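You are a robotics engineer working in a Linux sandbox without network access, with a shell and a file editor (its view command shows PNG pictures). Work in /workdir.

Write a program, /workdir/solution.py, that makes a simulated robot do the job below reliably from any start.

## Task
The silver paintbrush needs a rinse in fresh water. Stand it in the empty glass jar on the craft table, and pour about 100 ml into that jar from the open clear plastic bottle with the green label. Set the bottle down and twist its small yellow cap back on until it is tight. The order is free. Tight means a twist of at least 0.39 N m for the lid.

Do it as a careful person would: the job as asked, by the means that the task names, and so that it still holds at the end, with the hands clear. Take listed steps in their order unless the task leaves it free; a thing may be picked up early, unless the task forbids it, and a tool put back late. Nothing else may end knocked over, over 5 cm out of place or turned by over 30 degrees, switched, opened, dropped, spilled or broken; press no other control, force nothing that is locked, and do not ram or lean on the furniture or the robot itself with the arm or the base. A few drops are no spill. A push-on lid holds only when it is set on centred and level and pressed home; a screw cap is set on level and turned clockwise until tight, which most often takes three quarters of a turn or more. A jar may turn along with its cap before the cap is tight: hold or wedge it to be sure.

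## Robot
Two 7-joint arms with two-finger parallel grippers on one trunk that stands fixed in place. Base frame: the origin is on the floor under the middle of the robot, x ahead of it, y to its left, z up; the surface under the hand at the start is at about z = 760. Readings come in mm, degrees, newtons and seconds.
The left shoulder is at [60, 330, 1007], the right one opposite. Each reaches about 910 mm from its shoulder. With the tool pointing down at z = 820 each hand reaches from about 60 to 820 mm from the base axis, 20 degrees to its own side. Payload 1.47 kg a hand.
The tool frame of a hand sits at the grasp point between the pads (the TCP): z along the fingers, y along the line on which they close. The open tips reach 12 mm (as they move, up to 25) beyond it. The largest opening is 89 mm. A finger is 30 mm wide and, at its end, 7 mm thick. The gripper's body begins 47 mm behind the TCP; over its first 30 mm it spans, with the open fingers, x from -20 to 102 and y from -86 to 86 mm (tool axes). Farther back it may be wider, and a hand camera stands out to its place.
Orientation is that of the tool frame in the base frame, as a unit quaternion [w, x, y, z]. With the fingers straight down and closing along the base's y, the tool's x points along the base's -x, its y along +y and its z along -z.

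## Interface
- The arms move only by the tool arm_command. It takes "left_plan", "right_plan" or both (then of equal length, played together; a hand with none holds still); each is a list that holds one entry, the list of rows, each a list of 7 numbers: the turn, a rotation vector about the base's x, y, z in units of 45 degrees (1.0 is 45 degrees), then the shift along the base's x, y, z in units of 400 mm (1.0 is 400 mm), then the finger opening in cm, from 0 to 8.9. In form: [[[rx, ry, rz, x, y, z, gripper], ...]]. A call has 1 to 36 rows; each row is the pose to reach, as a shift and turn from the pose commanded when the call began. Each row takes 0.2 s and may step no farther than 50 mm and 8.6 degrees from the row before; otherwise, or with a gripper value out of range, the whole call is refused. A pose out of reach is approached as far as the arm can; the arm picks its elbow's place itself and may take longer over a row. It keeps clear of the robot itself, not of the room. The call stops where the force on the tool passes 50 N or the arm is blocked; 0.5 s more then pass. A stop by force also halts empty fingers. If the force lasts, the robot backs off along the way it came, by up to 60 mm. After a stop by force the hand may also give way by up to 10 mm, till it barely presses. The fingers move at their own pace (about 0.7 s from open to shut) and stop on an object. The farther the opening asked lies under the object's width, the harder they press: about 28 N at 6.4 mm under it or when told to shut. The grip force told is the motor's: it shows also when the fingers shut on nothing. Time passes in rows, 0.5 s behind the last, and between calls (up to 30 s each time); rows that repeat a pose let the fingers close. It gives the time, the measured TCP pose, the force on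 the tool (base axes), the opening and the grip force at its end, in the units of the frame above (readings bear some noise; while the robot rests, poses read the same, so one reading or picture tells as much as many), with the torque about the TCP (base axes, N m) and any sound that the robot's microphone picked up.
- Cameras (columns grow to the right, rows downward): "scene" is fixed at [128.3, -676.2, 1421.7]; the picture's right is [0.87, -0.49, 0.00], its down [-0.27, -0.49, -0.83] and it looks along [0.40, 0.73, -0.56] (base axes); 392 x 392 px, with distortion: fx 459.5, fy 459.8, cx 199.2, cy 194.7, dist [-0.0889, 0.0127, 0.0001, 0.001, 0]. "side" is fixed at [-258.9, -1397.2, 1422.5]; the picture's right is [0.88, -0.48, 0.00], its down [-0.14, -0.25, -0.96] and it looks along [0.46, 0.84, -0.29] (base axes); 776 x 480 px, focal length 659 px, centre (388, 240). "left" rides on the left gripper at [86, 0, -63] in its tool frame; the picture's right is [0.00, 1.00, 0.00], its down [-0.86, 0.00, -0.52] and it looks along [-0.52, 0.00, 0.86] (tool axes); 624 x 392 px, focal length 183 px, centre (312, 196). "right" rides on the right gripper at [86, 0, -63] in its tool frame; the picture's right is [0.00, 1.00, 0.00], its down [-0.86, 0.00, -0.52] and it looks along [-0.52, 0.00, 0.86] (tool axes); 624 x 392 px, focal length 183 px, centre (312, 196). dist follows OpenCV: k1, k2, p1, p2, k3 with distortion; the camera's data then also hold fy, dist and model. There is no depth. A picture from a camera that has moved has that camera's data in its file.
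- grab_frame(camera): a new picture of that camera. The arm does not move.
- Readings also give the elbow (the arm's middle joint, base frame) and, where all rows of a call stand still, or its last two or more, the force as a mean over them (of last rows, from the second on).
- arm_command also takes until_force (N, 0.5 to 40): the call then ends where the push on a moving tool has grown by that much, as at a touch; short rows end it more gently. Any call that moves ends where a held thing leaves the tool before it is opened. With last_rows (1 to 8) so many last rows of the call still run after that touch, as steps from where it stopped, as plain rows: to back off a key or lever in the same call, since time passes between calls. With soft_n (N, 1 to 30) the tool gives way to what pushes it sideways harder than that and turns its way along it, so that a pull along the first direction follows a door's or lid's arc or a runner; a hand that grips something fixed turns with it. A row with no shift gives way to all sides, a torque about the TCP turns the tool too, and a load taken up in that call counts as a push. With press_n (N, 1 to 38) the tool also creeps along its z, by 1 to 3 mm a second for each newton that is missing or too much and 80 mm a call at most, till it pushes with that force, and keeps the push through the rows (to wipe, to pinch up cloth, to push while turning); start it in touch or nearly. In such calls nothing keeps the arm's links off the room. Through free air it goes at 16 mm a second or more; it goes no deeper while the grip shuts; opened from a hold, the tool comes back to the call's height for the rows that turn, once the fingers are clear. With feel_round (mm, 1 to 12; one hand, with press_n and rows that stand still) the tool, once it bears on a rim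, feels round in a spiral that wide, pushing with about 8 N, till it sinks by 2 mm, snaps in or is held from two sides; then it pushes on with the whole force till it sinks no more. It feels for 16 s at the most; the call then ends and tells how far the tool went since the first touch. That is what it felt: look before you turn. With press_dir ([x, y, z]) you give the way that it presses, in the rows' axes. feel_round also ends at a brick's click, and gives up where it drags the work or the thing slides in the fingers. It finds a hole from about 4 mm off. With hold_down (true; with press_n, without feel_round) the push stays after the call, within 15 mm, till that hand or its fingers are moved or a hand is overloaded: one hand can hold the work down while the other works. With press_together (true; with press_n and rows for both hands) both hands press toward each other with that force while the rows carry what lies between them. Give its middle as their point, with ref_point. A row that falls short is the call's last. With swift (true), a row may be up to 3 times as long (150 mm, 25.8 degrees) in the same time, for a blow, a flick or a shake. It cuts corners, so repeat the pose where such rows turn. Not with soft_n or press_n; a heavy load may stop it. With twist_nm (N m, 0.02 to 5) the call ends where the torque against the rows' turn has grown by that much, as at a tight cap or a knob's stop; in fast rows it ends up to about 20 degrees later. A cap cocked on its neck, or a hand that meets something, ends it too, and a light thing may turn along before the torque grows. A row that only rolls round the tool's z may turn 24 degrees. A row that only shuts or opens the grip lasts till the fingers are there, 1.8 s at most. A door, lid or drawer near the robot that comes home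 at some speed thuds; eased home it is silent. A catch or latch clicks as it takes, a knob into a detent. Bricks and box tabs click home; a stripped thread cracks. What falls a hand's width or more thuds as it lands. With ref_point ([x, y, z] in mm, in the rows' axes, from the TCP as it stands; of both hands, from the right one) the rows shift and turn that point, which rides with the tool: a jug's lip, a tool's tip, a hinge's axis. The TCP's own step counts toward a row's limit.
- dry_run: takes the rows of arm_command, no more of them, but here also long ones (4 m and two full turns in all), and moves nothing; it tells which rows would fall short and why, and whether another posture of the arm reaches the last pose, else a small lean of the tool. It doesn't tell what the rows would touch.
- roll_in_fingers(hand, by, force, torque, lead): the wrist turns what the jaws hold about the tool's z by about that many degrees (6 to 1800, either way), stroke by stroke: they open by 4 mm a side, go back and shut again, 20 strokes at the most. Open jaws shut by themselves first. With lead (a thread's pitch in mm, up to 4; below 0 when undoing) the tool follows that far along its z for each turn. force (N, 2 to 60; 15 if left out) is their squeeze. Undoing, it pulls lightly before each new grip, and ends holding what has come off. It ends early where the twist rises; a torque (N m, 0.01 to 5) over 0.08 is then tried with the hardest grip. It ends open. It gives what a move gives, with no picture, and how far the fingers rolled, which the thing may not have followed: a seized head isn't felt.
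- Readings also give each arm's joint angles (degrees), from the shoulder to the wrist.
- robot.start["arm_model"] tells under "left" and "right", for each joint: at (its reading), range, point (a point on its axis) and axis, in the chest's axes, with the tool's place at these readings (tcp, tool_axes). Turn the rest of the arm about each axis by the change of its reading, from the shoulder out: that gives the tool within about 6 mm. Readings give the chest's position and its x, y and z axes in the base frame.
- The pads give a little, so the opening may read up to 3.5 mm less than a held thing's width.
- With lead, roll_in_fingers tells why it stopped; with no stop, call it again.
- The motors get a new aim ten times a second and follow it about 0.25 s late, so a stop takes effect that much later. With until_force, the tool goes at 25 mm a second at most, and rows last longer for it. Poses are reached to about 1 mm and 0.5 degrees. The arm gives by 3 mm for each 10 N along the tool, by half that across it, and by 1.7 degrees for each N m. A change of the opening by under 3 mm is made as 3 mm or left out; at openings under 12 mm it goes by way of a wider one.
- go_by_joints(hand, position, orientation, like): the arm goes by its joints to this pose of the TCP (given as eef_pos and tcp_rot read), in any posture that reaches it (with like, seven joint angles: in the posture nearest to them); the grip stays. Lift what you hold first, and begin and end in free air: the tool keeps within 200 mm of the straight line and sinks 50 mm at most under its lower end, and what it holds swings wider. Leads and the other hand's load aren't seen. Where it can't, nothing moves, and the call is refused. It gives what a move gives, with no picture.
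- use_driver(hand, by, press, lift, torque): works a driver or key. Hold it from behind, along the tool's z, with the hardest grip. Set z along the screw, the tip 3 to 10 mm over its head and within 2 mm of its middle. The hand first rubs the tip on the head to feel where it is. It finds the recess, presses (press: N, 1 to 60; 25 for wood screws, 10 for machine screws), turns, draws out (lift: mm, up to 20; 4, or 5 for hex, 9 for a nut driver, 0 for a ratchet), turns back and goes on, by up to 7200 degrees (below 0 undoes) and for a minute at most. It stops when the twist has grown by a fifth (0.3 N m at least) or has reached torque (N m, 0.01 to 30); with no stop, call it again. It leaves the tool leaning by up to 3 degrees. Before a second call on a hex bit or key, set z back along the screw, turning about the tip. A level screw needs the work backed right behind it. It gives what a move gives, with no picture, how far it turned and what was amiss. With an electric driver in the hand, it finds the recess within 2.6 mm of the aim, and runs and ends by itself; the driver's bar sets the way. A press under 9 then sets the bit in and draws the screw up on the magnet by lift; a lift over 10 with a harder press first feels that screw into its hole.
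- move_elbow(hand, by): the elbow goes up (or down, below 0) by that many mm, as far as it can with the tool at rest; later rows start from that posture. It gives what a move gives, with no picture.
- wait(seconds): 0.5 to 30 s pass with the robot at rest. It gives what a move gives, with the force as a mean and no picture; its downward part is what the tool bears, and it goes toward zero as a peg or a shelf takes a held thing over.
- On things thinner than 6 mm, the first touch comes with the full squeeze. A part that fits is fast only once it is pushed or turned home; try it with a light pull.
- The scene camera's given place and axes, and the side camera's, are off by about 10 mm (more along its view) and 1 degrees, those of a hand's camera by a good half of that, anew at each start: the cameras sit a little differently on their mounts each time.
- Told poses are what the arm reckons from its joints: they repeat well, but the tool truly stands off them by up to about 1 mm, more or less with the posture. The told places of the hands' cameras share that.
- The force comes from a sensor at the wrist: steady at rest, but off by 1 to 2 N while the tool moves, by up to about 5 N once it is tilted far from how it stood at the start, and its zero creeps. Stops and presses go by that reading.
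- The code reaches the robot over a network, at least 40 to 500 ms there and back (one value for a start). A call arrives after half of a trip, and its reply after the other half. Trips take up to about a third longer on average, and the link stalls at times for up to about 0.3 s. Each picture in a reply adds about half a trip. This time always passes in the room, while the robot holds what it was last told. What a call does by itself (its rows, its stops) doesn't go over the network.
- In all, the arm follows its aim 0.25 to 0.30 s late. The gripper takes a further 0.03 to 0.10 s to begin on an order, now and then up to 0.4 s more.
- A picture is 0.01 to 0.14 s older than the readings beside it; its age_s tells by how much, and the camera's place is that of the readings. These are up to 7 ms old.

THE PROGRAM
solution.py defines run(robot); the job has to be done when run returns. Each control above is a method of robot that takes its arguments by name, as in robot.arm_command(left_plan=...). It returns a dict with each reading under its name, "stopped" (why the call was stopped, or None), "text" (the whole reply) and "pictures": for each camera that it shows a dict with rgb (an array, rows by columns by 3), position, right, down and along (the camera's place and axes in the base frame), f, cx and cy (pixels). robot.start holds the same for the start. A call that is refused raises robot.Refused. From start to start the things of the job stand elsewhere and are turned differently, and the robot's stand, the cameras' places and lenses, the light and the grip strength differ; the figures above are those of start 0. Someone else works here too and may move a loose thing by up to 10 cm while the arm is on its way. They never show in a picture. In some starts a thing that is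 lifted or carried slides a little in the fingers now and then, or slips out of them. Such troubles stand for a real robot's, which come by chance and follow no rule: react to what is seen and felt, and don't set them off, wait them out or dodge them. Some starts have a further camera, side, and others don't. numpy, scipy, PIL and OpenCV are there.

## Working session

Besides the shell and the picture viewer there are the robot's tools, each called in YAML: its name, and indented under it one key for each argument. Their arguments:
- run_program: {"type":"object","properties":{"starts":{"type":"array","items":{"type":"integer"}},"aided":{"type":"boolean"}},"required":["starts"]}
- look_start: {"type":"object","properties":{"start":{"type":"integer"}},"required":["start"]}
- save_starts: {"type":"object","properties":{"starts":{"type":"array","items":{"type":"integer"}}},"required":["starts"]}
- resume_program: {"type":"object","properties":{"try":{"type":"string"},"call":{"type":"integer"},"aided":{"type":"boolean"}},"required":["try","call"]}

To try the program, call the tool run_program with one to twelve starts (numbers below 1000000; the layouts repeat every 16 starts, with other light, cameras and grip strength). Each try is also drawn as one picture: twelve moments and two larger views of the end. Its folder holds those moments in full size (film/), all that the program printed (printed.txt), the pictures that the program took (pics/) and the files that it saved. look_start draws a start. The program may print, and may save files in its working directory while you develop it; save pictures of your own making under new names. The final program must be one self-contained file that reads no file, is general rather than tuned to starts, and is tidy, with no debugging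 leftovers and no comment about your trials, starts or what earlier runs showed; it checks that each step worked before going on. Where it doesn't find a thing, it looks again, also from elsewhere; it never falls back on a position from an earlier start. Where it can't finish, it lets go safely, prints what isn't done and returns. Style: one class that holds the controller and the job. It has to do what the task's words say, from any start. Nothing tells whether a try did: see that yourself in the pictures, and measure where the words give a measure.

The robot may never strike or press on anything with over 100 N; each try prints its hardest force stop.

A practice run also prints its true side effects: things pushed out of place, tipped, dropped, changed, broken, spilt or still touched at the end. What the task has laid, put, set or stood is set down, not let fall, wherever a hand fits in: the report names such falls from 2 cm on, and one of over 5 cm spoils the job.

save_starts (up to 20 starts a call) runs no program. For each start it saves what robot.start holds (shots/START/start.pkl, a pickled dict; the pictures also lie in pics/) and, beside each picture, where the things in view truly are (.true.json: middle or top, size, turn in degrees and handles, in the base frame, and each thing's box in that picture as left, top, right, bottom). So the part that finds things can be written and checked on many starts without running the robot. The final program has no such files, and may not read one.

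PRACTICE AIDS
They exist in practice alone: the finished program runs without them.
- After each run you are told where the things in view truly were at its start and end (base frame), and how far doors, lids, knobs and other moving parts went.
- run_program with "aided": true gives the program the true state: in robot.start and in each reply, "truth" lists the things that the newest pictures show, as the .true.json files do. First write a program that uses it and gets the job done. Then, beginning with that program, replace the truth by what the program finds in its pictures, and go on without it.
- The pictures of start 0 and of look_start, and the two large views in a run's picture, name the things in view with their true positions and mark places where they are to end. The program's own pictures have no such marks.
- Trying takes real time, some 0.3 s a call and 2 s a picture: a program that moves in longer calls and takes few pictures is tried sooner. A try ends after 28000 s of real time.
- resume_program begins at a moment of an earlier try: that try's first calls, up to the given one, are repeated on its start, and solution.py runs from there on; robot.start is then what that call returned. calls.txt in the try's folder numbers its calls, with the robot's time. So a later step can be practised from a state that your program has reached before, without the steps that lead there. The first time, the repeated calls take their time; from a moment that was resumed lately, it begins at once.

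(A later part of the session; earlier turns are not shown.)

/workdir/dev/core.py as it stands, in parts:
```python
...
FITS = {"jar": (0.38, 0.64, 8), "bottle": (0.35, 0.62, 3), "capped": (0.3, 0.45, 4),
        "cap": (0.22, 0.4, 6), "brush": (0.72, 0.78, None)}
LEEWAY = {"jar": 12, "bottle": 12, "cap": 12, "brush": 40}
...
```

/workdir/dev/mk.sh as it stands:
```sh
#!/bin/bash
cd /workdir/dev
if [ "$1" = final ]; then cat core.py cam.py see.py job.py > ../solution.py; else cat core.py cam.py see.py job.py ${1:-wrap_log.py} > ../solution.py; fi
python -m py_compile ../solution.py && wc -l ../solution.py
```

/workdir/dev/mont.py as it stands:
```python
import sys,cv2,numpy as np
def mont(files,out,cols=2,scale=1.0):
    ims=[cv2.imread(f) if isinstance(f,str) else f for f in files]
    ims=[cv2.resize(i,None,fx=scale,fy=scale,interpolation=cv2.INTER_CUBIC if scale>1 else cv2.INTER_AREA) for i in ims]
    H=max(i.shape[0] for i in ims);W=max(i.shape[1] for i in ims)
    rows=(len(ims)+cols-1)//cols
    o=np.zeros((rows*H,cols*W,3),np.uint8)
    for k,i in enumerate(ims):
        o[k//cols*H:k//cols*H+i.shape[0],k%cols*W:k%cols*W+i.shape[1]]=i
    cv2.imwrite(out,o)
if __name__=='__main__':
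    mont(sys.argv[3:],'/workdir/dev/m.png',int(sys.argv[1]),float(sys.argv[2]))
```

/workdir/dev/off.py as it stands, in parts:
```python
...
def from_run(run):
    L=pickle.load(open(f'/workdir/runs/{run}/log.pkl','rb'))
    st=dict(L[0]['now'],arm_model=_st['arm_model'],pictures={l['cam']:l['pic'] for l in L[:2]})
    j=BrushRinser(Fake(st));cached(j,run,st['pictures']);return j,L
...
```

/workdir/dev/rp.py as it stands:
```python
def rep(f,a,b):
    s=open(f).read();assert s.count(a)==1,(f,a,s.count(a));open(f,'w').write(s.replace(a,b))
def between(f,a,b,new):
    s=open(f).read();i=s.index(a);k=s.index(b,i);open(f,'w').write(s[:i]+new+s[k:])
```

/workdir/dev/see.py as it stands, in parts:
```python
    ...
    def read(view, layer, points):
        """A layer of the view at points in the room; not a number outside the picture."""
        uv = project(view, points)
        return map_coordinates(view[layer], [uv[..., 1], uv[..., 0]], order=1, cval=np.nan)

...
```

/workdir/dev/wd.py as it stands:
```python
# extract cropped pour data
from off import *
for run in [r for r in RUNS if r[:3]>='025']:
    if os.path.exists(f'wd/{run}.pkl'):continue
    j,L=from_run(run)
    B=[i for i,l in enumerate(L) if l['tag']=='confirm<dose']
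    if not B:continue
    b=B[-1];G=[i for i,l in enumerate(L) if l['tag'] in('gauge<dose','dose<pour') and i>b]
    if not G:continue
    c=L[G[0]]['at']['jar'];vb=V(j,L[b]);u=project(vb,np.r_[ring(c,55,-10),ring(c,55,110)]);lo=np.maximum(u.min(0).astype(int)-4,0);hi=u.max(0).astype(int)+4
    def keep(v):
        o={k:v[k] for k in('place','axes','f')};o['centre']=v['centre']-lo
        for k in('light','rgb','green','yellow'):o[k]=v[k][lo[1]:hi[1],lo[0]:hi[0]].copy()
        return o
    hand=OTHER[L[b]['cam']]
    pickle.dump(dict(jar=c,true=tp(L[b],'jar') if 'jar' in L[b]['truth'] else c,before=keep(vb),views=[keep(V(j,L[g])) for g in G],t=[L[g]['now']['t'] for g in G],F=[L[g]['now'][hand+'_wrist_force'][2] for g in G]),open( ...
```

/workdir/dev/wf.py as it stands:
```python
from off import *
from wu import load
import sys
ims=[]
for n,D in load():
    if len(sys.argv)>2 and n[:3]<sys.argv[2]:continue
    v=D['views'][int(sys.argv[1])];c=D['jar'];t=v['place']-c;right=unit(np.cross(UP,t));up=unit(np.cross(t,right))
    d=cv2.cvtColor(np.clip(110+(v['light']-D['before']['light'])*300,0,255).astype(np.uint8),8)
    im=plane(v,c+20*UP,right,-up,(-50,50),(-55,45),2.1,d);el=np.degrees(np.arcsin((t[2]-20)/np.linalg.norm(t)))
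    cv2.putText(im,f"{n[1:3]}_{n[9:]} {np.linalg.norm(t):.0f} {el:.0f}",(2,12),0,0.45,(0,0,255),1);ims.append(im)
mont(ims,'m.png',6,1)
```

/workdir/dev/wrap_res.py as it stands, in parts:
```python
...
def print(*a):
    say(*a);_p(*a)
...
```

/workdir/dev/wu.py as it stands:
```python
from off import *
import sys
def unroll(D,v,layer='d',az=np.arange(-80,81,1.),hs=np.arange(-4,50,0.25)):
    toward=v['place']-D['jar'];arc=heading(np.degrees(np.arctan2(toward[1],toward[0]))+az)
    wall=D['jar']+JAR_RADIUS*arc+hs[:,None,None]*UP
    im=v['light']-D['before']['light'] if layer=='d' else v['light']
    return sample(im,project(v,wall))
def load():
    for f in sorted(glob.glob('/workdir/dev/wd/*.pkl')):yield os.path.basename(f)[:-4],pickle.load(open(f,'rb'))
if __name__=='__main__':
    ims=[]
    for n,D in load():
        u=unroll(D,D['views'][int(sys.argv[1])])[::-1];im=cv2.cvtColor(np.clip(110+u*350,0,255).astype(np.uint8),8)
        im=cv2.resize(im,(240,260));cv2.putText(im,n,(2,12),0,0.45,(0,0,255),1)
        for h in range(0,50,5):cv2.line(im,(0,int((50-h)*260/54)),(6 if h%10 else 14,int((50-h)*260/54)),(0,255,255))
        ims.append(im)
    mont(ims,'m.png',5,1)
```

View /workdir/dev/m.png

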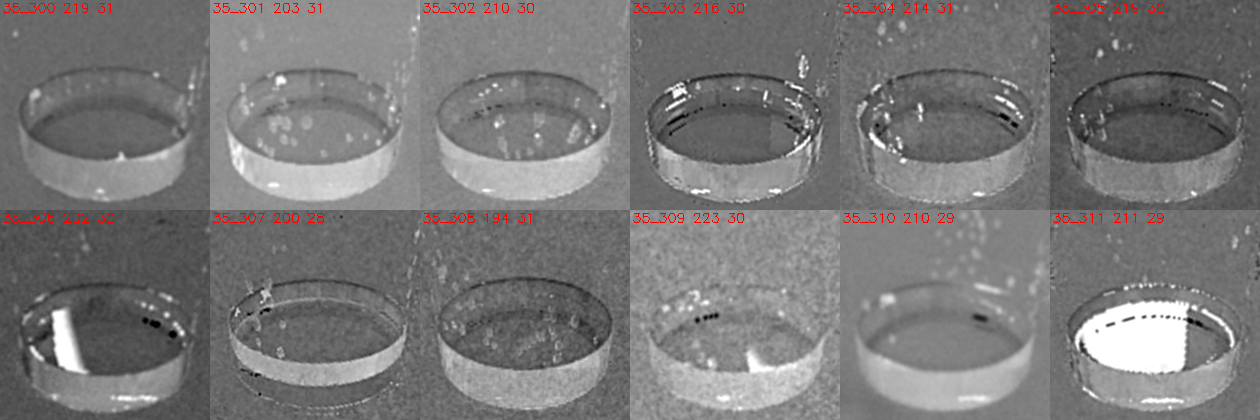

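```bash
cd /workdir/dev; cat sv.py; python - <<'E'
from off import *
j,L=from_run('035_start303')
print([(i,l['tag']) for i,l in enumerate(L) if i>52])
E
sed -n 256,400p ../runs/035_start303/out.txt | grep -E "LOOK|fit brush|!|STEP" | cut -c1-150
```

```text
from off import *
import sys
# sv.py cols scale run:idx[:name:layer] ...
ims=[];sc=float(sys.argv[2])
for a in sys.argv[3:]:
    run,i,*r=a.split(':');j,L=from_run(run);l=L[int(i)];v=V(j,l)
    if r:
        n=r[0];c=tp(l,n);R,H={'cap':(16,13),'jar':(42,100),'bottle':(32,213),'neck':(16,222)}[n] if n!='neck' else (16,222)
        lo=0
        if n=='cap':lo=l['truth']['cap']['centre'][2]-766.5
        if len(r)>2:R,lo,H=16,197,22
        P=j.outline(v,c[None],R,lo,lo+H)[0]
        ims.append(crop(v,P,int(260*sc),[P],1.8))
        if len(r)>1:
            g={'gold':v['gold'],'yellow':v['yellow']*.7+.2,'green':v['green']*2.5+.4,'light':(v['light']-3.5)/2}[r[1]]
            ims.append(crop(v,P,int(260*sc),[],1.8,cv2.cvtColor(np.clip(g*255,0,255).astype(np.uint8),8)))
    else:
        im=cv2.resize(np.ascontiguousarray(v['rgb'][...,::-1]),None,fx=sc,fy=sc,interpolation=cv2.INTER_AREA);cv2.putText(im,f"{a} {l['tag']}",(4,14),0,0.5,(0,0,255),1);ims.append(im)
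mont(ims,'m.png',int(sys.argv[1]),1)
[(53, 'confirm<tighten'), (54, 'survey<find'), (55, 'survey<find'), (56, 'survey<find'), (57, 'survey<find'), (58, 'survey<find'), (59, 'confirm<take'), (60, 'survey<find'), (61, 'survey<find'), (62, 'survey<find'), (63, 'survey<find'), (64, 'survey<find'), (65, 'survey<find'), (66, 'confirm<take'), (67, 'survey<find'), (68, 'survey<find'), (69, 'survey<find'), (70, 'survey<find'), (71, 'survey<find'), (72, 'survey<find'), (73, 'survey<find'), (74, 'confirm<take'), (75, 'survey<find'), (76, 'survey<find'), (77, 'survey<find'), (78, 'confirm<take'), (79, 'confirm<take'), (80, 'confirm<watch_jar'), (81, 'confirm<watch_jar'), (82, 'confirm<stand_brush'), (83, 'confirm<stand_brush'), (84, 'confirm<stand_brush')]
== STEP stand_brush 383.1
   LOOK 54 left survey<find
     fit brush [631.8 -42.6 762. ] [ 4.2 99.5  8.7] [70.9]
   LOOK 55 right survey<find
     fit brush [649.5 176.7 762. ] [-60.9  78.9   8.7] [74.2]
   LOOK 56 right survey<find
     fit brush [628.2 -28.9 762. ] [ 5.5 99.5  8.7] [75.7]
   LOOK 57 left survey<find
     fit brush [751.5 171.3 762. ] [-57.6  81.3   8.7] [72.5]
   LOOK 58 right survey<find
     fit brush [656.3 187.1 762. ] [-65.   75.5   8.7] [87.6]
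   LOOK 59 left confirm<take
     fit brush [738.9 248.2 762. ] [-55.4  82.8   8.7] [58.]
! stand_brush 220 443.9 the brush is not seen where it was ['take', 'confirm']
== STEP stand_brush 452.4
   LOOK 60 right survey<find
     fit brush [627.8 -34.1 762. ] [ 4.8 99.5  8.7] [80.3]
   LOOK 61 left survey<find
     fit brush [631.6 -40.3 762. ] [ 4.8 99.5  8.7] [60.6]
   LOOK 62 left survey<find
     fit brush [631.6 -57.5 762. ] [ 2.9 99.6  8.7] [76.8]
   LOOK 63 right survey<find
     fit brush [649.2 177.3 762. ] [-59.1  80.2   8.7] [73.6]
   LOOK 64 left survey<find
     fit brush [748.1 177.3 762. ] [-57.9  81.1   8.7] [67.5]
   LOOK 65 right survey<find
     fit brush [652.3 184.8 762. ] [-56.2  82.2   8.7] [94.4]
   LOOK 66 left confirm<take
     fit brush [601.  148.1 762. ] [-49.3  86.6   8.7] [49.1]
! stand_brush 258 512.5 the brush is not seen where it was ['take', 'confirm']
== STEP stand_brush 522.2
   LOOK 67 right survey<find
     fit brush [627.9 -30.  762. ] [ 4.4 99.5  8.7] [76.6]
   LOOK 68 left survey<find
     fit brush [632.1 -43.3 762. ] [ 2.5 99.6  8.7] [74.9]
   LOOK 69 left survey<find
     fit brush [633.5 -36.5 762. ] [ 2.5 99.6  8.7] [73.2]
   LOOK 70 left survey<find
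     fit brush [677.5 121.7 762. ] [-57.7  81.2   8.7] [62.8]
   LOOK 71 right survey<find
     fit brush [650.1 176.1 762. ] [-59.8  79.7   8.7] [76.8]
   LOOK 72 right survey<find
     fit brush [662.  171.3 762. ] [-63.4  76.8   8.7] [74.1]
   LOOK 73 right survey<find
     fit brush [652.5 183.4 762. ] [-55.7  82.6   8.7] [88.6]
   LOOK 74 left confirm<take
     fit brush [600.6 145.1 762. ] [-46.9  87.9   8.7] [70.2]
! stand_brush 301 602.2 the brush is not seen where it was ['take', 'confirm']
== STEP stand_brush 609.2
   LOOK 75 left survey<find
     fit brush [720.9 222.  762. ] [-60.   79.6   8.7] [57.1]
   LOOK 76 right survey<find
     fit brush [628.  -41.5 762. ] [ 4.8 99.5  8.7] [75.8]
   LOOK 77 left survey<find
     fit brush [630.7 -40.6 762. ] [ 6.1 99.4  8.7] [89.4]
   LOOK 78 left confirm<take
     fit brush [629.1 -58.2 762. ] [ 0.3 99.6  8.7] [94.4]
     fit brush [630.9 -45.7 762. ] [-4.1 97.7 20.8] [82.7 78.9]
   LOOK 79 left confirm<take
     fit brush [627.3 -55.3 762. ] [ 1.  99.6  8.7] [87.8]
     fit brush [629.4 -43.  762. ] [-1.4 98.3 18.2] [66.9 66.6 64.4]
   LOOK 80 right confirm<watch_jar
   LOOK 81 right confirm<watch_jar
   LOOK 82 right confirm<stand_brush
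   LOOK 83 right confirm<stand_brush
```

```bash
cd /workdir/dev; python - <<'E'
import glob,re,numpy as np
R=[]
for f in sorted(glob.glob('/workdir/runs/0[23]*/out.txt')):
    if f[14:17]<'023':continue
    t=open(f).read()
    for e,d,s in re.findall(r'confirm<take\n\s+fit brush \[([^\]]*)\] \[([^\]]*)\] \[([^\]]*)\]',t):
        e=np.array(e.split(),float);d=np.array(d.split(),float)
        R.append((float(s),abs(d[0])<20 and d[1]>0 and 610<e[0]<695 and e[1]<-20,f[14:-8]))
print(len(R));print(*sorted(R)[:22],sep='\n')
E
python sv.py 2 1 035_start303:54 035_start303:55 035_start303:74 035_start303:78
```

```text
181
(49.1, np.False_, '035_start303')
(57.4, np.True_, '026_start131')
(58.0, np.False_, '035_start303')
(60.7, np.False_, '026_start124')
(70.2, np.False_, '035_start303')
(83.5, np.True_, '024_start107')
(85.6, np.False_, '025_start108')
(86.6, np.False_, '025_start108')
(87.0, np.True_, '026_start131')
(87.2, np.False_, '025_start108')
(87.3, np.True_, '023_start59')
(87.8, np.True_, '035_start303')
(88.1, np.True_, '034_start128')
(88.3, np.True_, '025_start115')
(88.4, np.True_, '023_start51')
(88.4, np.True_, '025_start117')
(88.4, np.True_, '026_start131')
(88.6, np.True_, '025_start119')
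(88.7, np.True_, '025_start108')
(88.8, np.True_, '034_start254')
(89.0, np.True_, '035_start309')
(89.2, np.True_, '034_start257')
```

View /workdir/dev/m.png

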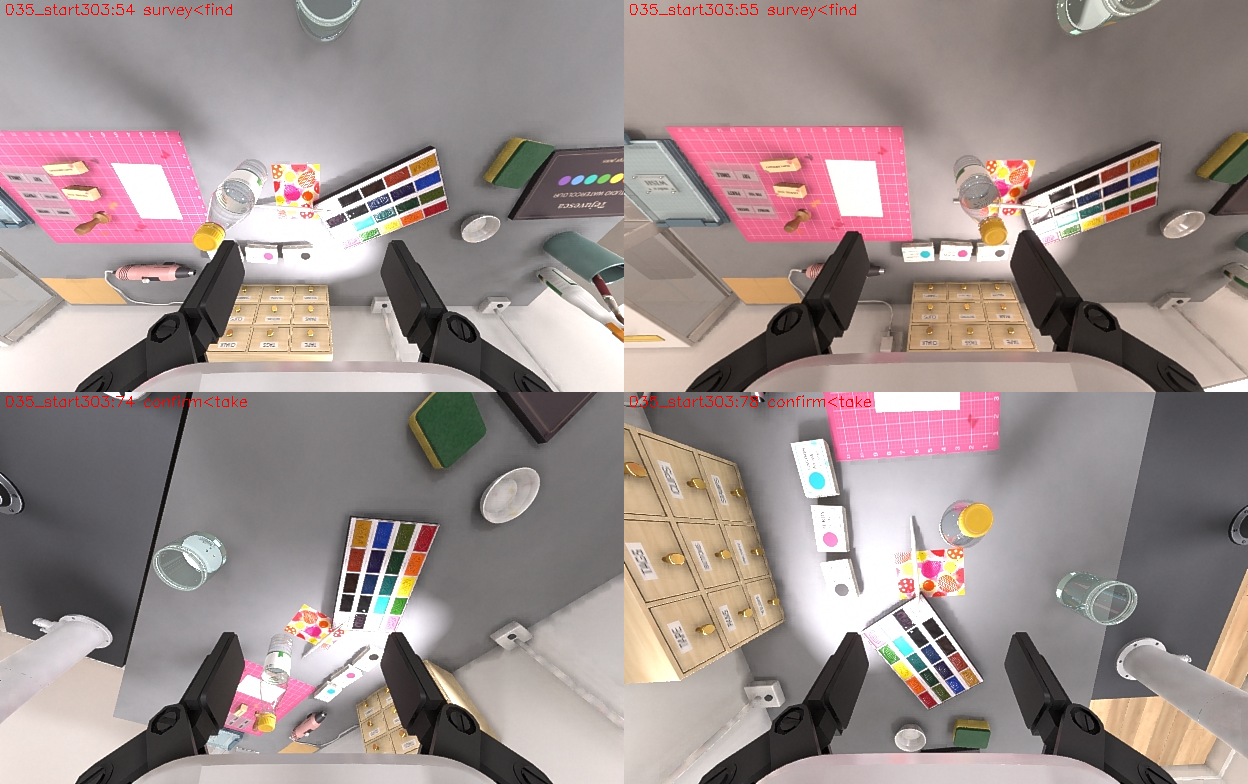

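```bash
cd /workdir/dev; python - <<'E'
from rp import *
rep('core.py','"brush": (0.72, 0.78, None)}','"brush": (0.75, 0.75, None)}')
E
./mk.sh
```

```text
1371 ../solution.py
```

run_program:
  starts: [303,400,401,402,403,404,405,406,407,408,409,410]

```text
start 303: the program ran to its end; ended at 392 s after 203 calls; force stops 0; side effects: none; picture: runs/036_start303/film.png
truly, at the start (base frame, mm): round paintbrush middle [626.0, 48.0, 777.0], turned 90.0 degrees; rinse jar top [327.0, 72.0, 765.0], turned -132.0 degrees; water bottle middle [540.0, -38.0, 866.0], turned 27.0 degrees; rinsing jar middle [327.0, 72.0, 810.0], turned -132.0 degrees; lid middle [350.0, 170.0, 766.0], turned -90.0 degrees; rust paint pan middle [544.0, 280.0, 774.0], turned -60.0 degrees; ochre paint pan middle [517.0, 328.0, 773.0], turned -60.0 degrees
truly, at the end (base frame, mm): round paintbrush middle [307.0, 60.0, 852.0], turned 39.0 degrees; rinse jar top [327.0, 72.0, 765.0], turned -132.0 degrees; water bottle middle [539.0, -37.0, 866.0], turned 19.0 degrees; rinsing jar middle [327.0, 72.0, 810.0], turned -132.0 degrees; happy birthday stamp middle [525.0, -420.0, 774.0], turned -86.0 degrees; sponge middle [515.0, 520.0, 776.0]; ochre paint pan middle [517.0, 328.0, 773.0], turned -60.0 degrees
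weighed 71 drift 0 seen 92
poured 92 t 392.3 calls 203 looks 57

start 400: the program ran to its end; ended at 463 s after 262 calls; force stops 0; side effects: none; picture: runs/036_start400/film.png
truly, at the start (base frame, mm): round paintbrush middle [626.0, -52.0, 777.0], turned 90.0 degrees; rinse jar top [324.0, -156.0, 765.0], turned -31.0 degrees; water bottle middle [421.0, -47.0, 866.0], turned -77.0 degrees; rinsing jar middle [324.0, -156.0, 810.0], turned -31.0 degrees; lid middle [350.0, 70.0, 766.0], turned -90.0 degrees; rust paint pan middle [544.0, 180.0, 774.0], turned -60.0 degrees; ochre paint pan middle [517.0, 228.0, 773.0], turned -60.0 degrees; sepia paint pan middle [571.0, 133.0, 774.0], turned -60.0 degrees
truly, at the end (base frame, mm): round paintbrush middle [340.0, -170.0, 852.0], turned 140.0 degrees; rinse jar top [322.0, -155.0, 765.0], turned -31.0 degrees; water bottle middle [422.0, -48.0, 866.0], turned -77.0 degrees; rinsing jar middle [322.0, -155.0, 810.0], turned -31.0 degrees; sponge middle [515.0, 420.0, 776.0]; lid middle [422.0, -48.0, 970.0], turned 7.0 degrees; happy birthday stamp middle [525.0, -520.0, 774.0], turned -86.0 degrees
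weighed 0 drift 0 seen 100
poured 100 t 462.6 calls 262 looks 87

start 401: the program ran to its end; ended at 465 s after 233 calls; force stops 0; side effects: none; picture: runs/036_start401/film.png
truly, at the start (base frame, mm): round paintbrush middle [676.0, -2.0, 777.0], turned 90.0 degrees; rinse jar top [341.0, -227.0, 765.0], turned -159.0 degrees; water bottle middle [497.0, -54.0, 866.0], turned -122.0 degrees; rinsing jar middle [341.0, -227.0, 810.0], turned -159.0 degrees; lid middle [400.0, 120.0, 766.0], turned -90.0 degrees
truly, at the end (base frame, mm): round paintbrush middle [351.0, -244.0, 851.0], turned 122.0 degrees; rinse jar top [339.0, -224.0, 765.0], turned -160.0 degrees; water bottle middle [496.0, -55.0, 866.0], turned -123.0 degrees; rinsing jar middle [339.0, -224.0, 810.0], turned -160.0 degrees; lid middle [496.0, -55.0, 970.0], turned 5.0 degrees
weighed 112 drift -10 seen 98
! close_bottle 124 224.7 the bottle is not seen where it was ['take', 'confirm']
poured 98 t 465.2 calls 233 looks 58

start 402: the program ran to its end; ended at 411 s after 188 calls; force stops 0; side effects: none; picture: runs/036_start402/film.png
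truly, at the start (base frame, mm): round paintbrush middle [626.0, -2.0, 777.0], turned 90.0 degrees; rinse jar top [322.0, -28.0, 765.0], turned 83.0 degrees; water bottle middle [332.0, 218.0, 866.0], turned -143.0 degrees; rinsing jar middle [322.0, -28.0, 810.0], turned 83.0 degrees; ochre paint pan middle [517.0, 278.0, 773.0], turned -60.0 degrees; balloon card middle [596.0, 12.0, 760.0], turned -90.0 degrees; lid middle [350.0, 120.0, 766.0], turned -90.0 degrees; rust paint pan middle [544.0, 230.0, 774.0], turned -60.0 degrees; white paint pan middle [626.0, 87.0, 774.0], turned -60.0 degrees; cobalt paint pan middle [554.0, 299.0, 773.0], turned -60.0 degrees; black paint pan middle [598.0, 135.0, 774.0], turned -60.0 degrees; violet paint pan middle [581.0, 251.0, 774.0], turned -60.0 degrees; sepia paint pan middle [571.0, 183.0, 774.0], turned -60.0 degrees; olive paint pan middle [590.0, 320.0, 773.0], turned -60.0 degrees; purple paint pan middle [662.0, 108.0, 774.0], turned -60.0 degrees; indigo paint pan middle [635.0, 156.0, 774.0], turned -60.0 degrees
truly, at the end (base frame, mm): round paintbrush middle [344.0, -36.0, 851.0], turned 161.0 degrees; rinse jar top [322.0, -28.0, 765.0], turned 83.0 degrees; water bottle middle [331.0, 219.0, 866.0], turned -148.0 degrees; rinsing jar middle [322.0, -28.0, 810.0], turned 83.0 degrees; lid middle [331.0, 219.0, 970.0], turned 49.0 degrees; sponge middle [515.0, 470.0, 776.0]; happy birthday stamp middle [525.0, -470.0, 774.0], turned -86.0 degrees
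weighed 82 drift -10 seen 97
poured 97 t 411.0 calls 188 looks 50

start 403: the program ran to its end; ended at 523 s after 217 calls; force stops 0; side effects: none; picture: runs/036_start403/film.png
truly, at the start (base frame, mm): round paintbrush middle [626.0, -52.0, 777.0], turned 90.0 degrees; rinse jar top [400.0, -385.0, 765.0], turned 172.0 degrees; water bottle middle [221.0, -104.0, 866.0], turned -107.0 degrees; rinsing jar middle [400.0, -385.0, 810.0], turned 172.0 degrees; lid middle [350.0, 70.0, 766.0], turned -90.0 degrees; happy birthday stamp middle [525.0, -520.0, 774.0], turned -86.0 degrees; sepia paint pan middle [571.0, 133.0, 774.0], turned -60.0 degrees; rust paint pan middle [544.0, 180.0, 774.0], turned -60.0 degrees; black paint pan middle [598.0, 85.0, 774.0], turned -60.0 degrees; balloon card middle [596.0, -38.0, 760.0], turned -90.0 degrees; ochre paint pan middle [517.0, 228.0, 773.0], turned -60.0 degrees; white paint pan middle [626.0, 37.0, 774.0], turned -60.0 degrees; thank you stamp middle [585.0, -525.0, 774.0], turned -96.0 degrees; navy paint pan middle [608.0, 153.0, 774.0], turned -60.0 degrees; violet paint pan middle [581.0, 201.0, 774.0], turned -60.0 degrees; indigo paint pan middle [635.0, 106.0, 774.0], turned -60.0 degrees
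truly, at the end (base frame, mm): round paintbrush middle [403.0, -408.0, 852.0], turned 98.0 degrees; rinse jar top [400.0, -385.0, 765.0], turned 172.0 degrees; water bottle middle [220.0, -104.0, 866.0], turned -93.0 degrees; rinsing jar middle [400.0, -385.0, 810.0], turned 172.0 degrees; lid middle [220.0, -104.0, 970.0], turned 0.0 degrees; sponge middle [515.0, 420.0, 776.0]; happy birthday stamp middle [525.0, -520.0, 774.0], turned -86.0 degrees
weighed 102 drift 10 seen 104
set down (np.float64(2.0), array([ 220.2, -103.8,  760. ]), 15) {'brush'}
poured 104 t 522.3 calls 217 looks 57

start 404: the program ran to its end; ended at 408 s after 198 calls; force stops 0; side effects: none; picture: runs/036_start404/film.png
truly, at the start (base frame, mm): round paintbrush middle [676.0, -51.0, 777.0], turned 90.0 degrees; rinse jar top [306.0, -317.0, 765.0], turned 71.0 degrees; water bottle middle [379.0, -12.0, 866.0], turned -51.0 degrees; rinsing jar middle [306.0, -317.0, 810.0], turned 71.0 degrees; lid middle [400.0, 70.0, 766.0], turned -90.0 degrees; rust paint pan middle [594.0, 180.0, 774.0], turned -60.0 degrees; sepia paint pan middle [621.0, 133.0, 774.0], turned -60.0 degrees; ochre paint pan middle [567.0, 228.0, 773.0], turned -60.0 degrees; black paint pan middle [648.0, 85.0, 774.0], turned -60.0 degrees; balloon card middle [646.0, -38.0, 760.0], turned -90.0 degrees; white paint pan middle [676.0, 37.0, 774.0], turned -60.0 degrees; violet paint pan middle [631.0, 201.0, 774.0], turned -60.0 degrees; navy paint pan middle [658.0, 154.0, 774.0], turned -60.0 degrees; cobalt paint pan middle [604.0, 249.0, 773.0], turned -60.0 degrees; indigo paint pan middle [685.0, 106.0, 774.0], turned -60.0 degrees; watercolour box middle [673.0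, 162.0, 770.0], turned -60.0 degrees
truly, at the end (base frame, mm): round paintbrush middle [288.0, -324.0, 851.0], turned 20.0 degrees; rinse jar top [310.0, -315.0, 765.0], turned 71.0 degrees; water bottle middle [377.0, -13.0, 866.0], turned -55.0 degrees; rinsing jar middle [310.0, -315.0, 810.0], turned 71.0 degrees; lid middle [377.0, -13.0, 970.0], turned 2.0 degrees
weighed 102 drift 0 seen 105
poured 105 t 408.0 calls 198 looks 55

start 405: the program ran to its end; ended at 434 s after 187 calls; force stops 0; side effects: none; picture: runs/036_start405/film.png
truly, at the start (base frame, mm): round paintbrush middle [626.0, -52.0, 777.0], turned 90.0 degrees; rinse jar top [357.0, -420.0, 765.0], turned -53.0 degrees; water bottle middle [231.0, 78.0, 866.0], turned -74.0 degrees; rinsing jar middle [357.0, -420.0, 810.0], turned -53.0 degrees; lid middle [350.0, 70.0, 766.0], turned -90.0 degrees
truly, at the end (base frame, mm): round paintbrush middle [362.0, -443.0, 852.0], turned 105.0 degrees; rinse jar top [357.0, -420.0, 765.0], turned -53.0 degrees; water bottle middle [229.0, 78.0, 866.0], turned -74.0 degrees; rinsing jar middle [357.0, -420.0, 810.0], turned -53.0 degrees; lid middle [229.0, 78.0, 970.0], turned 8.0 degrees; sponge middle [515.0, 420.0, 776.0]; happy birthday stamp middle [525.0, -520.0, 774.0], turned -86.0 degrees
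truly, parts that move: stamp press lid turns from 0 (shut) to 178 (open) degrees: -0.2 at the start, -0.2 to -0.2 on the way, -0.2 at the end
weighed 51 drift 20 seen 98
poured 98 t 433.8 calls 187 looks 49

start 406: the program ran to its end; ended at 410 s after 190 calls; force stops 0; side effects: none; picture: runs/036_start406/film.png
truly, at the start (base frame, mm): round paintbrush middle [626.0, -52.0, 777.0], turned 90.0 degrees; rinse jar top [264.0, -340.0, 765.0], turned 90.0 degrees; water bottle middle [263.0, 13.0, 866.0], turned -48.0 degrees; rinsing jar middle [264.0, -340.0, 810.0], turned 90.0 degrees; sponge middle [515.0, 420.0, 776.0]; watercolour box lid middle [570.0, 635.0, 767.0], turned -87.0 degrees
truly, at the end (base frame, mm): round paintbrush middle [260.0, -323.0, 852.0], turned -82.0 degrees; rinse jar top [265.0, -345.0, 765.0], turned 90.0 degrees; water bottle middle [262.0, 15.0, 866.0], turned -49.0 degrees; rinsing jar middle [265.0, -345.0, 810.0], turned 90.0 degrees; sponge middle [515.0, 420.0, 776.0]; happy birthday stamp middle [525.0, -520.0, 774.0], turned -86.0 degrees; lid middle [262.0, 15.0, 970.0], turned 0.0 degrees
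truly, parts that move: stamp press lid turns from 0 (shut) to 178 (open) degrees: -0.2 at the start, -0.2 to -0.2 on the way, -0.2 at the end
weighed 102 drift 0 seen 92
poured 92 t 410.4 calls 190 looks 51

start 407: the program ran to its end; ended at 446 s after 188 calls; force stops 0; side effects: none; picture: runs/036_start407/film.png
truly, at the start (base frame, mm): round paintbrush middle [676.0, -2.0, 777.0], turned 90.0 degrees; rinse jar top [350.0, -198.0, 765.0], turned 133.0 degrees; water bottle middle [424.0, -17.0, 866.0], turned 94.0 degrees; rinsing jar middle [350.0, -198.0, 810.0], turned 133.0 degrees; lid middle [400.0, 120.0, 766.0], turned -90.0 degrees
truly, at the end (base frame, mm): round paintbrush middle [364.0, -214.0, 852.0], turned 139.0 degrees; rinse jar top [348.0, -196.0, 765.0], turned 133.0 degrees; water bottle middle [424.0, -18.0, 866.0], turned 95.0 degrees; rinsing jar middle [348.0, -196.0, 810.0], turned 133.0 degrees
weighed 92 drift -10 seen 102
poured 102 t 445.9 calls 188 looks 50

start 408: the program ran to its end; ended at 388 s after 191 calls; force stops 0; side effects: none; picture: runs/036_start408/film.png
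truly, at the start (base frame, mm): round paintbrush middle [626.0, 48.0, 777.0], turned 90.0 degrees; rinse jar top [359.0, -322.0, 765.0], turned 80.0 degrees; water bottle middle [396.0, 290.0, 866.0], turned -25.0 degrees; rinsing jar middle [359.0, -322.0, 810.0], turned 80.0 degrees; lid middle [350.0, 170.0, 766.0], turned -90.0 degrees
truly, at the end (base frame, mm): round paintbrush middle [339.0, -330.0, 852.0], turned 21.0 degrees; rinse jar top [361.0, -321.0, 765.0], turned 80.0 degrees; water bottle middle [396.0, 291.0, 866.0], turned -22.0 degrees; rinsing jar middle [361.0, -321.0, 810.0], turned 80.0 degrees; lid middle [396.0, 291.0, 970.0], turned 2.0 degrees; happy birthday stamp middle [525.0, -420.0, 774.0], turned -86.0 degrees; sponge middle [515.0, 520.0, 776.0]; ochre paint pan middle [517.0, 328.0, 773.0], turned -60.0 degrees
truly, parts that move: stamp press lid turns from 0 (shut) to 178 (open) degrees: -0.2 at the start, -0.2 to -0.2 on the way, -0.2 at the end
weighed 112 drift 10 seen 97
poured 97 t 387.7 calls 191 looks 51

start 409: the program ran to its end; ended at 652 s after 319 calls; force stops 0; side effects: none; picture: runs/036_start409/film.png
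truly, at the start (base frame, mm): round paintbrush middle [626.0, 48.0, 777.0], turned 90.0 degrees; rinse jar top [257.0, -64.0, 765.0], turned -158.0 degrees; water bottle middle [555.0, -40.0, 866.0], turned 97.0 degrees; rinsing jar middle [257.0, -64.0, 810.0], turned -158.0 degrees; lid middle [350.0, 170.0, 766.0], turned -90.0 degrees; rust paint pan middle [544.0, 280.0, 774.0], turned -60.0 degrees; sepia paint pan middle [571.0, 233.0, 774.0], turned -60.0 degrees; ochre paint pan middle [517.0, 328.0, 773.0], turned -60.0 degrees; black paint pan middle [598.0, 185.0, 774.0], turned -60.0 degrees; white paint pan middle [626.0, 137.0, 774.0], turned -60.0 degrees; violet paint pan middle [581.0, 301.0, 774.0], turned -60.0 degrees; balloon card middle [596.0, 62.0, 760.0], turned -90.0 degrees; navy paint pan middle [608.0, 253.0, 774.0], turned -60.0 degrees; cobalt paint pan middle [554.0, 349.0, 773.0], turned -60.0 degrees; indigo paint pan middle [635.0, 206.0, 774.0], turned -60.0 degrees; watercolour box middle [623.0, 262.0, 770.0], turned -60.0 degrees
truly, at the end (base frame, mm): round paintbrush middle [243.0, -85.0, 852.0], turned 60.0 degrees; rinse jar top [256.0, -66.0, 765.0], turned -159.0 degrees; water bottle middle [555.0, -41.0, 866.0], turned 97.0 degrees; rinsing jar middle [256.0, -66.0, 810.0], turned -159.0 degrees; happy birthday stamp middle [525.0, -420.0, 774.0], turned -86.0 degrees; sponge middle [515.0, 520.0, 776.0]; ochre paint pan middle [517.0, 328.0, 773.0], turned -60.0 degrees
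! pour 18 28.1 the bottle is not seen where it was ['take', 'confirm']
weighed 112 drift -20 seen 98
! stand_brush 218 400.1 the brush did not go into the jar []
! stand_brush 260 511.2 the brush did not go into the jar []
poured 98 t 651.9 calls 319 looks 80

start 410: the program ran to its end; ended at 425 s after 192 calls; force stops 0; side effects: none; picture: runs/036_start410/film.png
truly, at the start (base frame, mm): round paintbrush middle [626.0, 48.0, 777.0], turned 90.0 degrees; rinse jar top [367.0, -314.0, 765.0], turned 159.0 degrees; water bottle middle [241.0, -31.0, 866.0], turned 141.0 degrees; rinsing jar middle [367.0, -314.0, 810.0], turned 159.0 degrees; sponge middle [515.0, 520.0, 776.0]; ochre paint pan middle [517.0, 328.0, 773.0], turned -60.0 degrees; cobalt paint pan middle [554.0, 349.0, 773.0], turned -60.0 degrees
truly, at the end (base frame, mm): round paintbrush middle [349.0, -326.0, 852.0], turned 19.0 degrees; rinse jar top [369.0, -313.0, 765.0], turned 159.0 degrees; water bottle middle [240.0, -31.0, 866.0], turned 142.0 degrees; rinsing jar middle [369.0, -313.0, 810.0], turned 159.0 degrees; happy birthday stamp middle [525.0, -420.0, 774.0], turned -86.0 degrees; lid middle [240.0, -31.0, 970.0], turned 3.0 degrees; sponge middle [515.0, 520.0, 776.0]; ochre paint pan middle [517.0, 328.0, 773.0], turned -60.0 degrees
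truly, parts that move: stamp press lid turns from 0 (shut) to 178 (open) degrees: -0.2 at the start, -0.2 to -0.2 on the way, -0.2 at the end
weighed 133 drift 10 seen 105
poured 105 t 424.7 calls 192 looks 52
```

```bash
cd /workdir/dev; grep -E "water|creep|^[0-9]+ wai" ../runs/036_start400/out.txt | tr '\n' ' ' | cut -c1-1800; echo; grep -n "STEP stand_brush" ../runs/036_start409/out.txt; awk '/STEP stand_brush/{f=1} f' ../runs/036_start409/out.txt | cut -c1-170 | head -150; python wd.py >/dev/null; python wf.py -1 036
```

```text
     water 0      water 0      water 0      water 0      water 0      water 0      water 0      water 0      water 0      water 0      water 0      water 0      water 0      water 0      water 0      water 0      water 0      water 0      water 0      water 0      water 0      water 0      water 0      water 0      water 0      water 0      water 0      water 0      water 0      water 0      water 0      water 0      water 0      water 0      water 0      water 0      water 0      water 0      water 0      water 0      water 0      water 0      water 0      water 0      water 0      water 0      water 0      water 0      water 0      water 0      water 0      water 0      water 0      water 0      water 0      water 0      water 0      water 0      water 0      water 0 

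266:== STEP stand_brush 327.8
314:== STEP stand_brush 432.1
362:== STEP stand_brush 544.6
== STEP stand_brush 327.8
192 go_ l 329.9 [470.2, 99.3, 1070.2] F [0.0, -0.5, 0.1] w 88.3  
   LOOK 57 left survey<find
195 go_ l 332.3 [310.1, 420.2, 1149.9] F [0.7, -1.2, -1.4] w 88.3  
     fit brush [630.7 -43.4 762. ] [ 3.8 99.5  8.7] [83.9]
197 go_ l 349.5 [582.8, 50.6, 1069.5] F [0.3, -0.7, -0.5] w 88.3  
   LOOK 58 left confirm<take
     fit brush [627.3 -60.  762. ] [ 1.4 99.6  8.7] [89.5]
     fit brush [629.3 -48.7 762. ] [-1.4 98.3 18.2] [72.4 69. ]
200 arm l 353.0 [583.0, 50.6, 1070.0] F [0.4, -0.8, -1.0] w 30.4  
201 arm l 356.8 [626.1, -1.2, 1029.4] F [0.5, -0.7, -1.1] w 30.4  
202 arm l 364.2 [626.0, -1.4, 859.5] F [0.4, -0.8, -1.1] w 30.4  
   LOOK 59 left confirm<take
     fit brush [625.9 -58.9 762. ] [ 1.8 99.6  8.7] [91.2]
     fit brush [628.3 -57.8 762. ] [-0.7 98.3 18.2] [32.7 84.7 85.1]
204 arm l 370.3 [625.8, 0.0, 789.7] F [0.6, -0.9, -0.9] w 30.4  
205 arm l 371.5 [625.7, -0.2, 789.9] F [0.7, -1.1, -0.8] w 8.4  
206 arm l 372.8 [626.0, -1.2, 859.0] F [0.6, -0.7, -1.2] w 8.4  
207 arm l 374.5 [626.5, -0.5, 1030.7] F [0.4, -1.0, -0.8] w 8.4  
208 arm l 375.8 [582.2, 50.0, 1069.1] F [0.4, -1.1, -0.9] w 8.4  
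209 arm l 379.4 [243.3, -88.4, 1151.6] F [1.7, -3.6, -0.8] w 8.4  
210 go_ r 383.4 [354.1, -182.8, 1050.0] F [0.4, 1.0, 1.0] w 88.3  
   LOOK 60 right confirm<watch_jar
     fit jar [258.7 -66.8] [91.] err 
213 arm r 392.6 [354.4, -183.6, 861.7] F [0.3, 0.9, 0.6] w 88.3  
   LOOK 61 right confirm<watch_jar
     fit jar [255.7 -62.9] [76.] err 
215 arm l 394.7 [242.7, -85.4, 1026.5] F [1.8, -3.1, -0.7] w 8.4  
   LOOK 62 right confirm<stand_brush
     fit jar [255.7 -62. ] [71.] err 
217 arm l 395.7 [243.1, -83.8, 1026.5] F [1.8, -3.0, -1.0] w 8.4  
218 arm l 400.1 [243.9, -83.4, 958.9] F [1.5, -2.8, -1.3] w 8.4 stopped in row 19 (left hand): the force on the tool changed by as much as was asked; the  
! stand_brush 218 400.1 the brush did not go into the jar []
219 arm r 400.9 [354.3, -183.7, 861.7] F [0.2, 1.4, 0.8] w 88.3  
220 arm r 403.6 [354.0, -183.8, 1050.3] F [0.7, 1.0, 1.0] w 88.3  
221 go_ r 405.4 [309.5, -420.1, 1150.5] F [-0.1, -0.1, 0.1] w 88.3  
223 arm r 406.4 [309.9, -419.8, 1150.4] F [-0.3, -0.1, 0.1] w 88.3  
224 arm l 414.2 [626.3, -0.6, 908.5] F [0.5, -1.0, -0.8] w 8.4  
225 arm l 415.2 [626.1, -0.3, 859.3] F [0.9, -1.1, -1.0] w 8.4  
226 arm l 420.0 [626.2, 0.5, 789.4] F [0.5, -1.1, -0.5] w 8.4 stopped in row 21 (left hand): the force on the tool changed by as much as was asked; the  
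227 arm l 421.1 [626.2, 0.5, 789.4] F [0.4, -1.2, -0.5] w 8.4 stopped in row 3 (left hand): the force on the tool changed by as much as was asked; the c 
228 arm l 422.2 [625.2, -0.1, 789.5] F [0.5, -1.0, -1.0] w 30.0  
229 arm l 426.4 [582.1, 50.4, 1070.6] F [0.5, -0.9, -1.0] w 30.0  
   LOOK 63 left withdraw<withdraw_all
     fit brush [626.8 -59.8 762. ] [ 1.2 99.6  8.7] [93.6]
     fit brush [628.4 -58.3 762. ] [-0.7 98.3 18.2] [35.9 85.8 85.5 90.2]
231 go_ l 430.8 [309.9, 420.4, 1149.6] F [1.0, -1.6, -1.5] w 30.0  
233 arm l 432.1 [309.8, 420.1, 1149.3] F [0.9, -1.5, -1.4] w 88.7  
== STEP stand_brush 432.1
234 go_ r 438.5 [589.7, -0.1, 1070.1] F [-0.7, 0.3, 0.0] w 88.3  
   LOOK 64 right survey<find
237 go_ r 441.8 [310.0, -419.8, 1149.5] F [-0.8, 0.1, 0.4] w 88.3  
     fit brush [626.5 -30.7 762. ] [ 3.5 99.6  8.7] [80.8]
239 go_ l 456.3 [527.6, 96.6, 1069.9] F [0.4, -1.1, -1.1] w 88.7  
   LOOK 65 left confirm<take
     fit brush [626.6 -50.5 762. ] [ 2.9 99.6  8.7] [91.2]
     fit brush [626.6 -50.5 762. ] [ 2.2 99.4 10.5] [60.  91.1]
242 arm l 460.4 [527.2, 94.7, 1070.2] F [0.7, -0.9, -1.1] w 29.6  
243 arm l 467.3 [628.0, 10.4, 988.8] F [0.5, -0.9, -1.2] w 29.6  
244 arm l 473.1 [627.8, 10.3, 859.6] F [0.6, -0.9, -0.8] w 29.6  
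   LOOK 66 left confirm<take
     fit brush [626.4 -60.  762. ] [-0.2 99.6  8.7] [90.7]
     fit brush [627.  -53.1 762. ] [ 0.2 98.8 15.6] [58.7 89.4 79.6]
246 arm l 479.2 [626.8, -1.1, 790.0] F [0.5, -1.1, -1.0] w 29.6  
247 arm l 480.4 [626.7, -1.0, 789.9] F [0.5, -1.1, -0.9] w 8.4  
248 arm l 481.7 [627.3, 10.3, 859.1] F [0.6, -1.2, -1.4] w 8.4  
249 arm l 483.9 [627.9, 10.3, 989.0] F [0.5, -1.1, -1.2] w 8.4  
250 arm l 486.4 [527.6, 93.7, 1070.2] F [0.5, -1.1, -1.3] w 8.4  
251 arm l 489.8 [243.7, -82.8, 1152.5] F [1.9, -3.1, -1.1] w 8.4  
252 go_ r 493.7 [347.3, -85.5, 1049.9] F [0.6, 1.6, 0.4] w 88.3  
   LOOK 67 right confirm<watch_jar
     fit jar [257.7 -65.8] [72.] err 
255 arm r 503.5 [346.7, -86.3, 828.6] F [0.8, 1.7, 0.9] w 88.3  
   LOOK 68 right confirm<watch_jar
     fit jar [254.3 -66.5] [75.] err 
257 arm l 505.5 [242.4, -87.3, 1026.9] F [1.8, -3.3, -1.1] w 8.4  
   LOOK 69 right confirm<stand_brush
     fit jar [252.3 -65.7] [69.] err 
259 arm l 506.6 [240.8, -87.1, 1027.2] F [1.9, -3.3, -1.1] w 8.4  
260 arm l 511.2 [241.3, -85.7, 957.0] F [1.9, -3.2, -1.3] w 8.4 stopped in row 19 (left hand): the force on the tool changed by as much as was asked; the  
! stand_brush 260 511.2 the brush did not go into the jar []
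261 arm r 512.0 [346.6, -86.4, 828.8] F [0.8, 1.6, 0.6] w 88.3  
262 arm r 515.1 [346.5, -86.4, 1050.5] F [0.6, 1.4, 0.7] w 88.3  
263 go_ r 517.6 [309.9, -420.1, 1149.9] F [-0.5, 0.1, 0.2] w 88.3  
265 arm r 518.5 [309.7, -419.9, 1150.2] F [-0.5, 0.1, 0.5] w 88.3  
266 arm l 526.4 [628.2, 9.8, 947.0] F [0.6, -0.9, -1.0] w 8.4  
267 arm l 527.8 [628.3, 9.9, 860.4] F [0.5, -1.3, -0.8] w 8.4  
268 arm l 532.6 [626.9, 0.8, 789.6] F [0.4, -1.3, -0.6] w 8.4 stopped in row 21 (left hand): the force on the tool changed by as much as was asked; the  
269 arm l 533.7 [627.1, 0.8, 789.5] F [0.3, -1.0, -0.4] w 8.4 stopped in row 2 (left hand): the force on the tool changed by as much as was asked; the c 
270 arm l 534.7 [627.1, 0.8, 789.5] F [0.5, -1.2, -1.0] w 30.0  
271 arm l 539.2 [526.5, 94.9, 1069.7] F [0.9, -1.2, -1.4] w 30.0  
   LOOK 70 left withdraw<withdraw_all
     fit brush [626.  -57.1 762. ] [ 6.8 99.4  8.7] [91.6]
     fit brush [627.6 -55.9 762. ] [-3.  95.8 28.4] [44.3 85.  88.6 86.6]
273 go_ l 543.3 [309.6, 420.1, 1149.3] F [0.8, -1.4, -1.4] w 30.0  
275 arm l 544.6 [310.1, 419.9, 1149.2] F [0.8, -1.6, -1.6] w 88.7  
== STEP stand_brush 544.6
276 go_ r 547.6 [590.4, 0.2, 1070.0] F [-0.1, 0.2, 0.3] w 88.3  
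   LOOK 71 right survey<find
279 go_ r 550.7 [309.9, -420.1, 1149.4] F [-0.6, 0.1, -0.4] w 88.3  
     fit brush [627.1 -32.  762. ] [ 7.8 99.3  8.7] [73.9]
281 go_ l 560.2 [470.0, 99.2, 1069.7] F [0.4, -0.3, -0.1] w 88.7  
   LOOK 72 left survey<find
284 go_ l 562.6 [310.1, 419.8, 1149.8] F [0.7, -1.4, -1.6] w 88.7  
     fit brush [629.7 -43.8 762. ] [ 5.9 99.4  8.7] [95.5]
286 go_ l 581.1 [583.6, 49.8, 1069.5] F [0.5, -1.0, -1.0] w 88.7  
   LOOK 73 left confirm<take
     fit brush [625.7 -38.5 762. ] [ 7.5 99.3  8.7] [92.4]
     fit brush [628.9 -44.2 762. ] [ 2.1 98.7 15.6] [95.1 66.1]
289 arm l 584.9 [583.5, 49.9, 1069.6] F [0.6, -1.0, -1.0] w 29.6  
290 arm l 588.1 [627.4, 20.9, 1029.5] F [0.6, -0.8, -1.5] w 29.6  
291 arm l 595.6 [627.5, 20.5, 859.4] F [0.7, -0.9, -1.1] w 29.6  
   LOOK 74 left confirm<take
     fit brush [625.7 -57.5 762. ] [ 4.8 99.5  8.7] [91.5]
     fit brush [628.8 -48.7 762. ] [ 2.5 98.7 15.6] [84.2 74.3 77.9]
293 arm l 601.8 [627.7, 1.4, 789.7] F [0.4, -0.8, -1.2] w 29.6  
294 arm l 603.1 [627.8, 1.4, 789.7] F [0.6, -0.9, -1.0] w 8.4  
295 arm l 604.5 [627.4, 20.8, 859.5] F [0.7, -1.0, -1.2] w 8.4  
296 arm l 606.3 [626.9, 20.6, 1029.5] F [0.4, -0.6, -0.9] w 8.4  
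297 arm l 607.5 [583.7, 50.0, 1069.7] F [0.6, -0.7, -0.9] w 8.4  
298 arm l 610.9 [240.7, -86.8, 1151.6] F [1.9, -3.1, -1.4] w 8.4  
299 go_ r 614.9 [385.2, -142.3, 1050.0] F [-0.1, 1.0, 0.7] w 88.3  
   LOOK 75 right confirm<watch_jar
     fit jar [256.5 -66. ] [87.] err 
302 arm r 623.3 [384.8, -142.4, 861.4] F [-0.1, 1.1, 0.9] w 88.3  
   LOOK 76 right confirm<watch_jar
     fit jar [254.3 -65.5] [71.] err 
304 arm l 625.4 [242.8, -86.5, 1026.1] F [1.7, -3.0, -1.1] w 8.4  
   LOOK 77 right confirm<stand_brush
     fit jar [253.2 -65.1] [70.] err 
306 arm l 626.4 [241.2, -87.0, 1026.7] F [1.7, -3.0, -1.1] w 8.4  
307 arm l 633.3 [240.0, -88.8, 911.2] F [1.6, -2.8, -1.5] w 8.4 stopped in row 32 (left hand): the force on the tool changed by as much as was asked; the  
   LOOK 78 right confirm<stand_brush
     fit jar [252.9 -66.2] [74.] err 
309 arm l 634.6 [240.3, -88.9, 911.2] F [1.7, -2.9, -1.4] w 30.0  
310 arm l 637.8 [268.0, -39.7, 1087.3] F [1.7, -2.9, -1.7] w 30.0  
311 go_ l 640.5 [309.8, 419.8, 1150.2] F [0.9, -1.3, -1.7] w 30.0  
313 arm l 642.0 [310.3, 419.4, 1149.8] F [0.8, -1.2, -1.7] w 88.7  
   LOOK 79 right confirm<stand_brush
     fit jar [253.3 -66.1] [67.] err 
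315 arm r 643.1 [384.5, -142.3, 861.5] F [-0.2, 1.1, 1.0] w 88.3  
316 arm r 645.7 [384.8, -142.6, 1050.3] F [-0.1, 1.0, 1.1] w 88.3  
317 go_ r 651.0 [310.2, -420.4, 1150.1] F [-0.8, -0.1, 0.0] w 88.3  
319 arm r 651.9 [310.2, -420.5, 1150.0] F [-0.8, 0.0, 0.0] w 88.3  
poured 98 t 651.9 calls 319 looks 80
```

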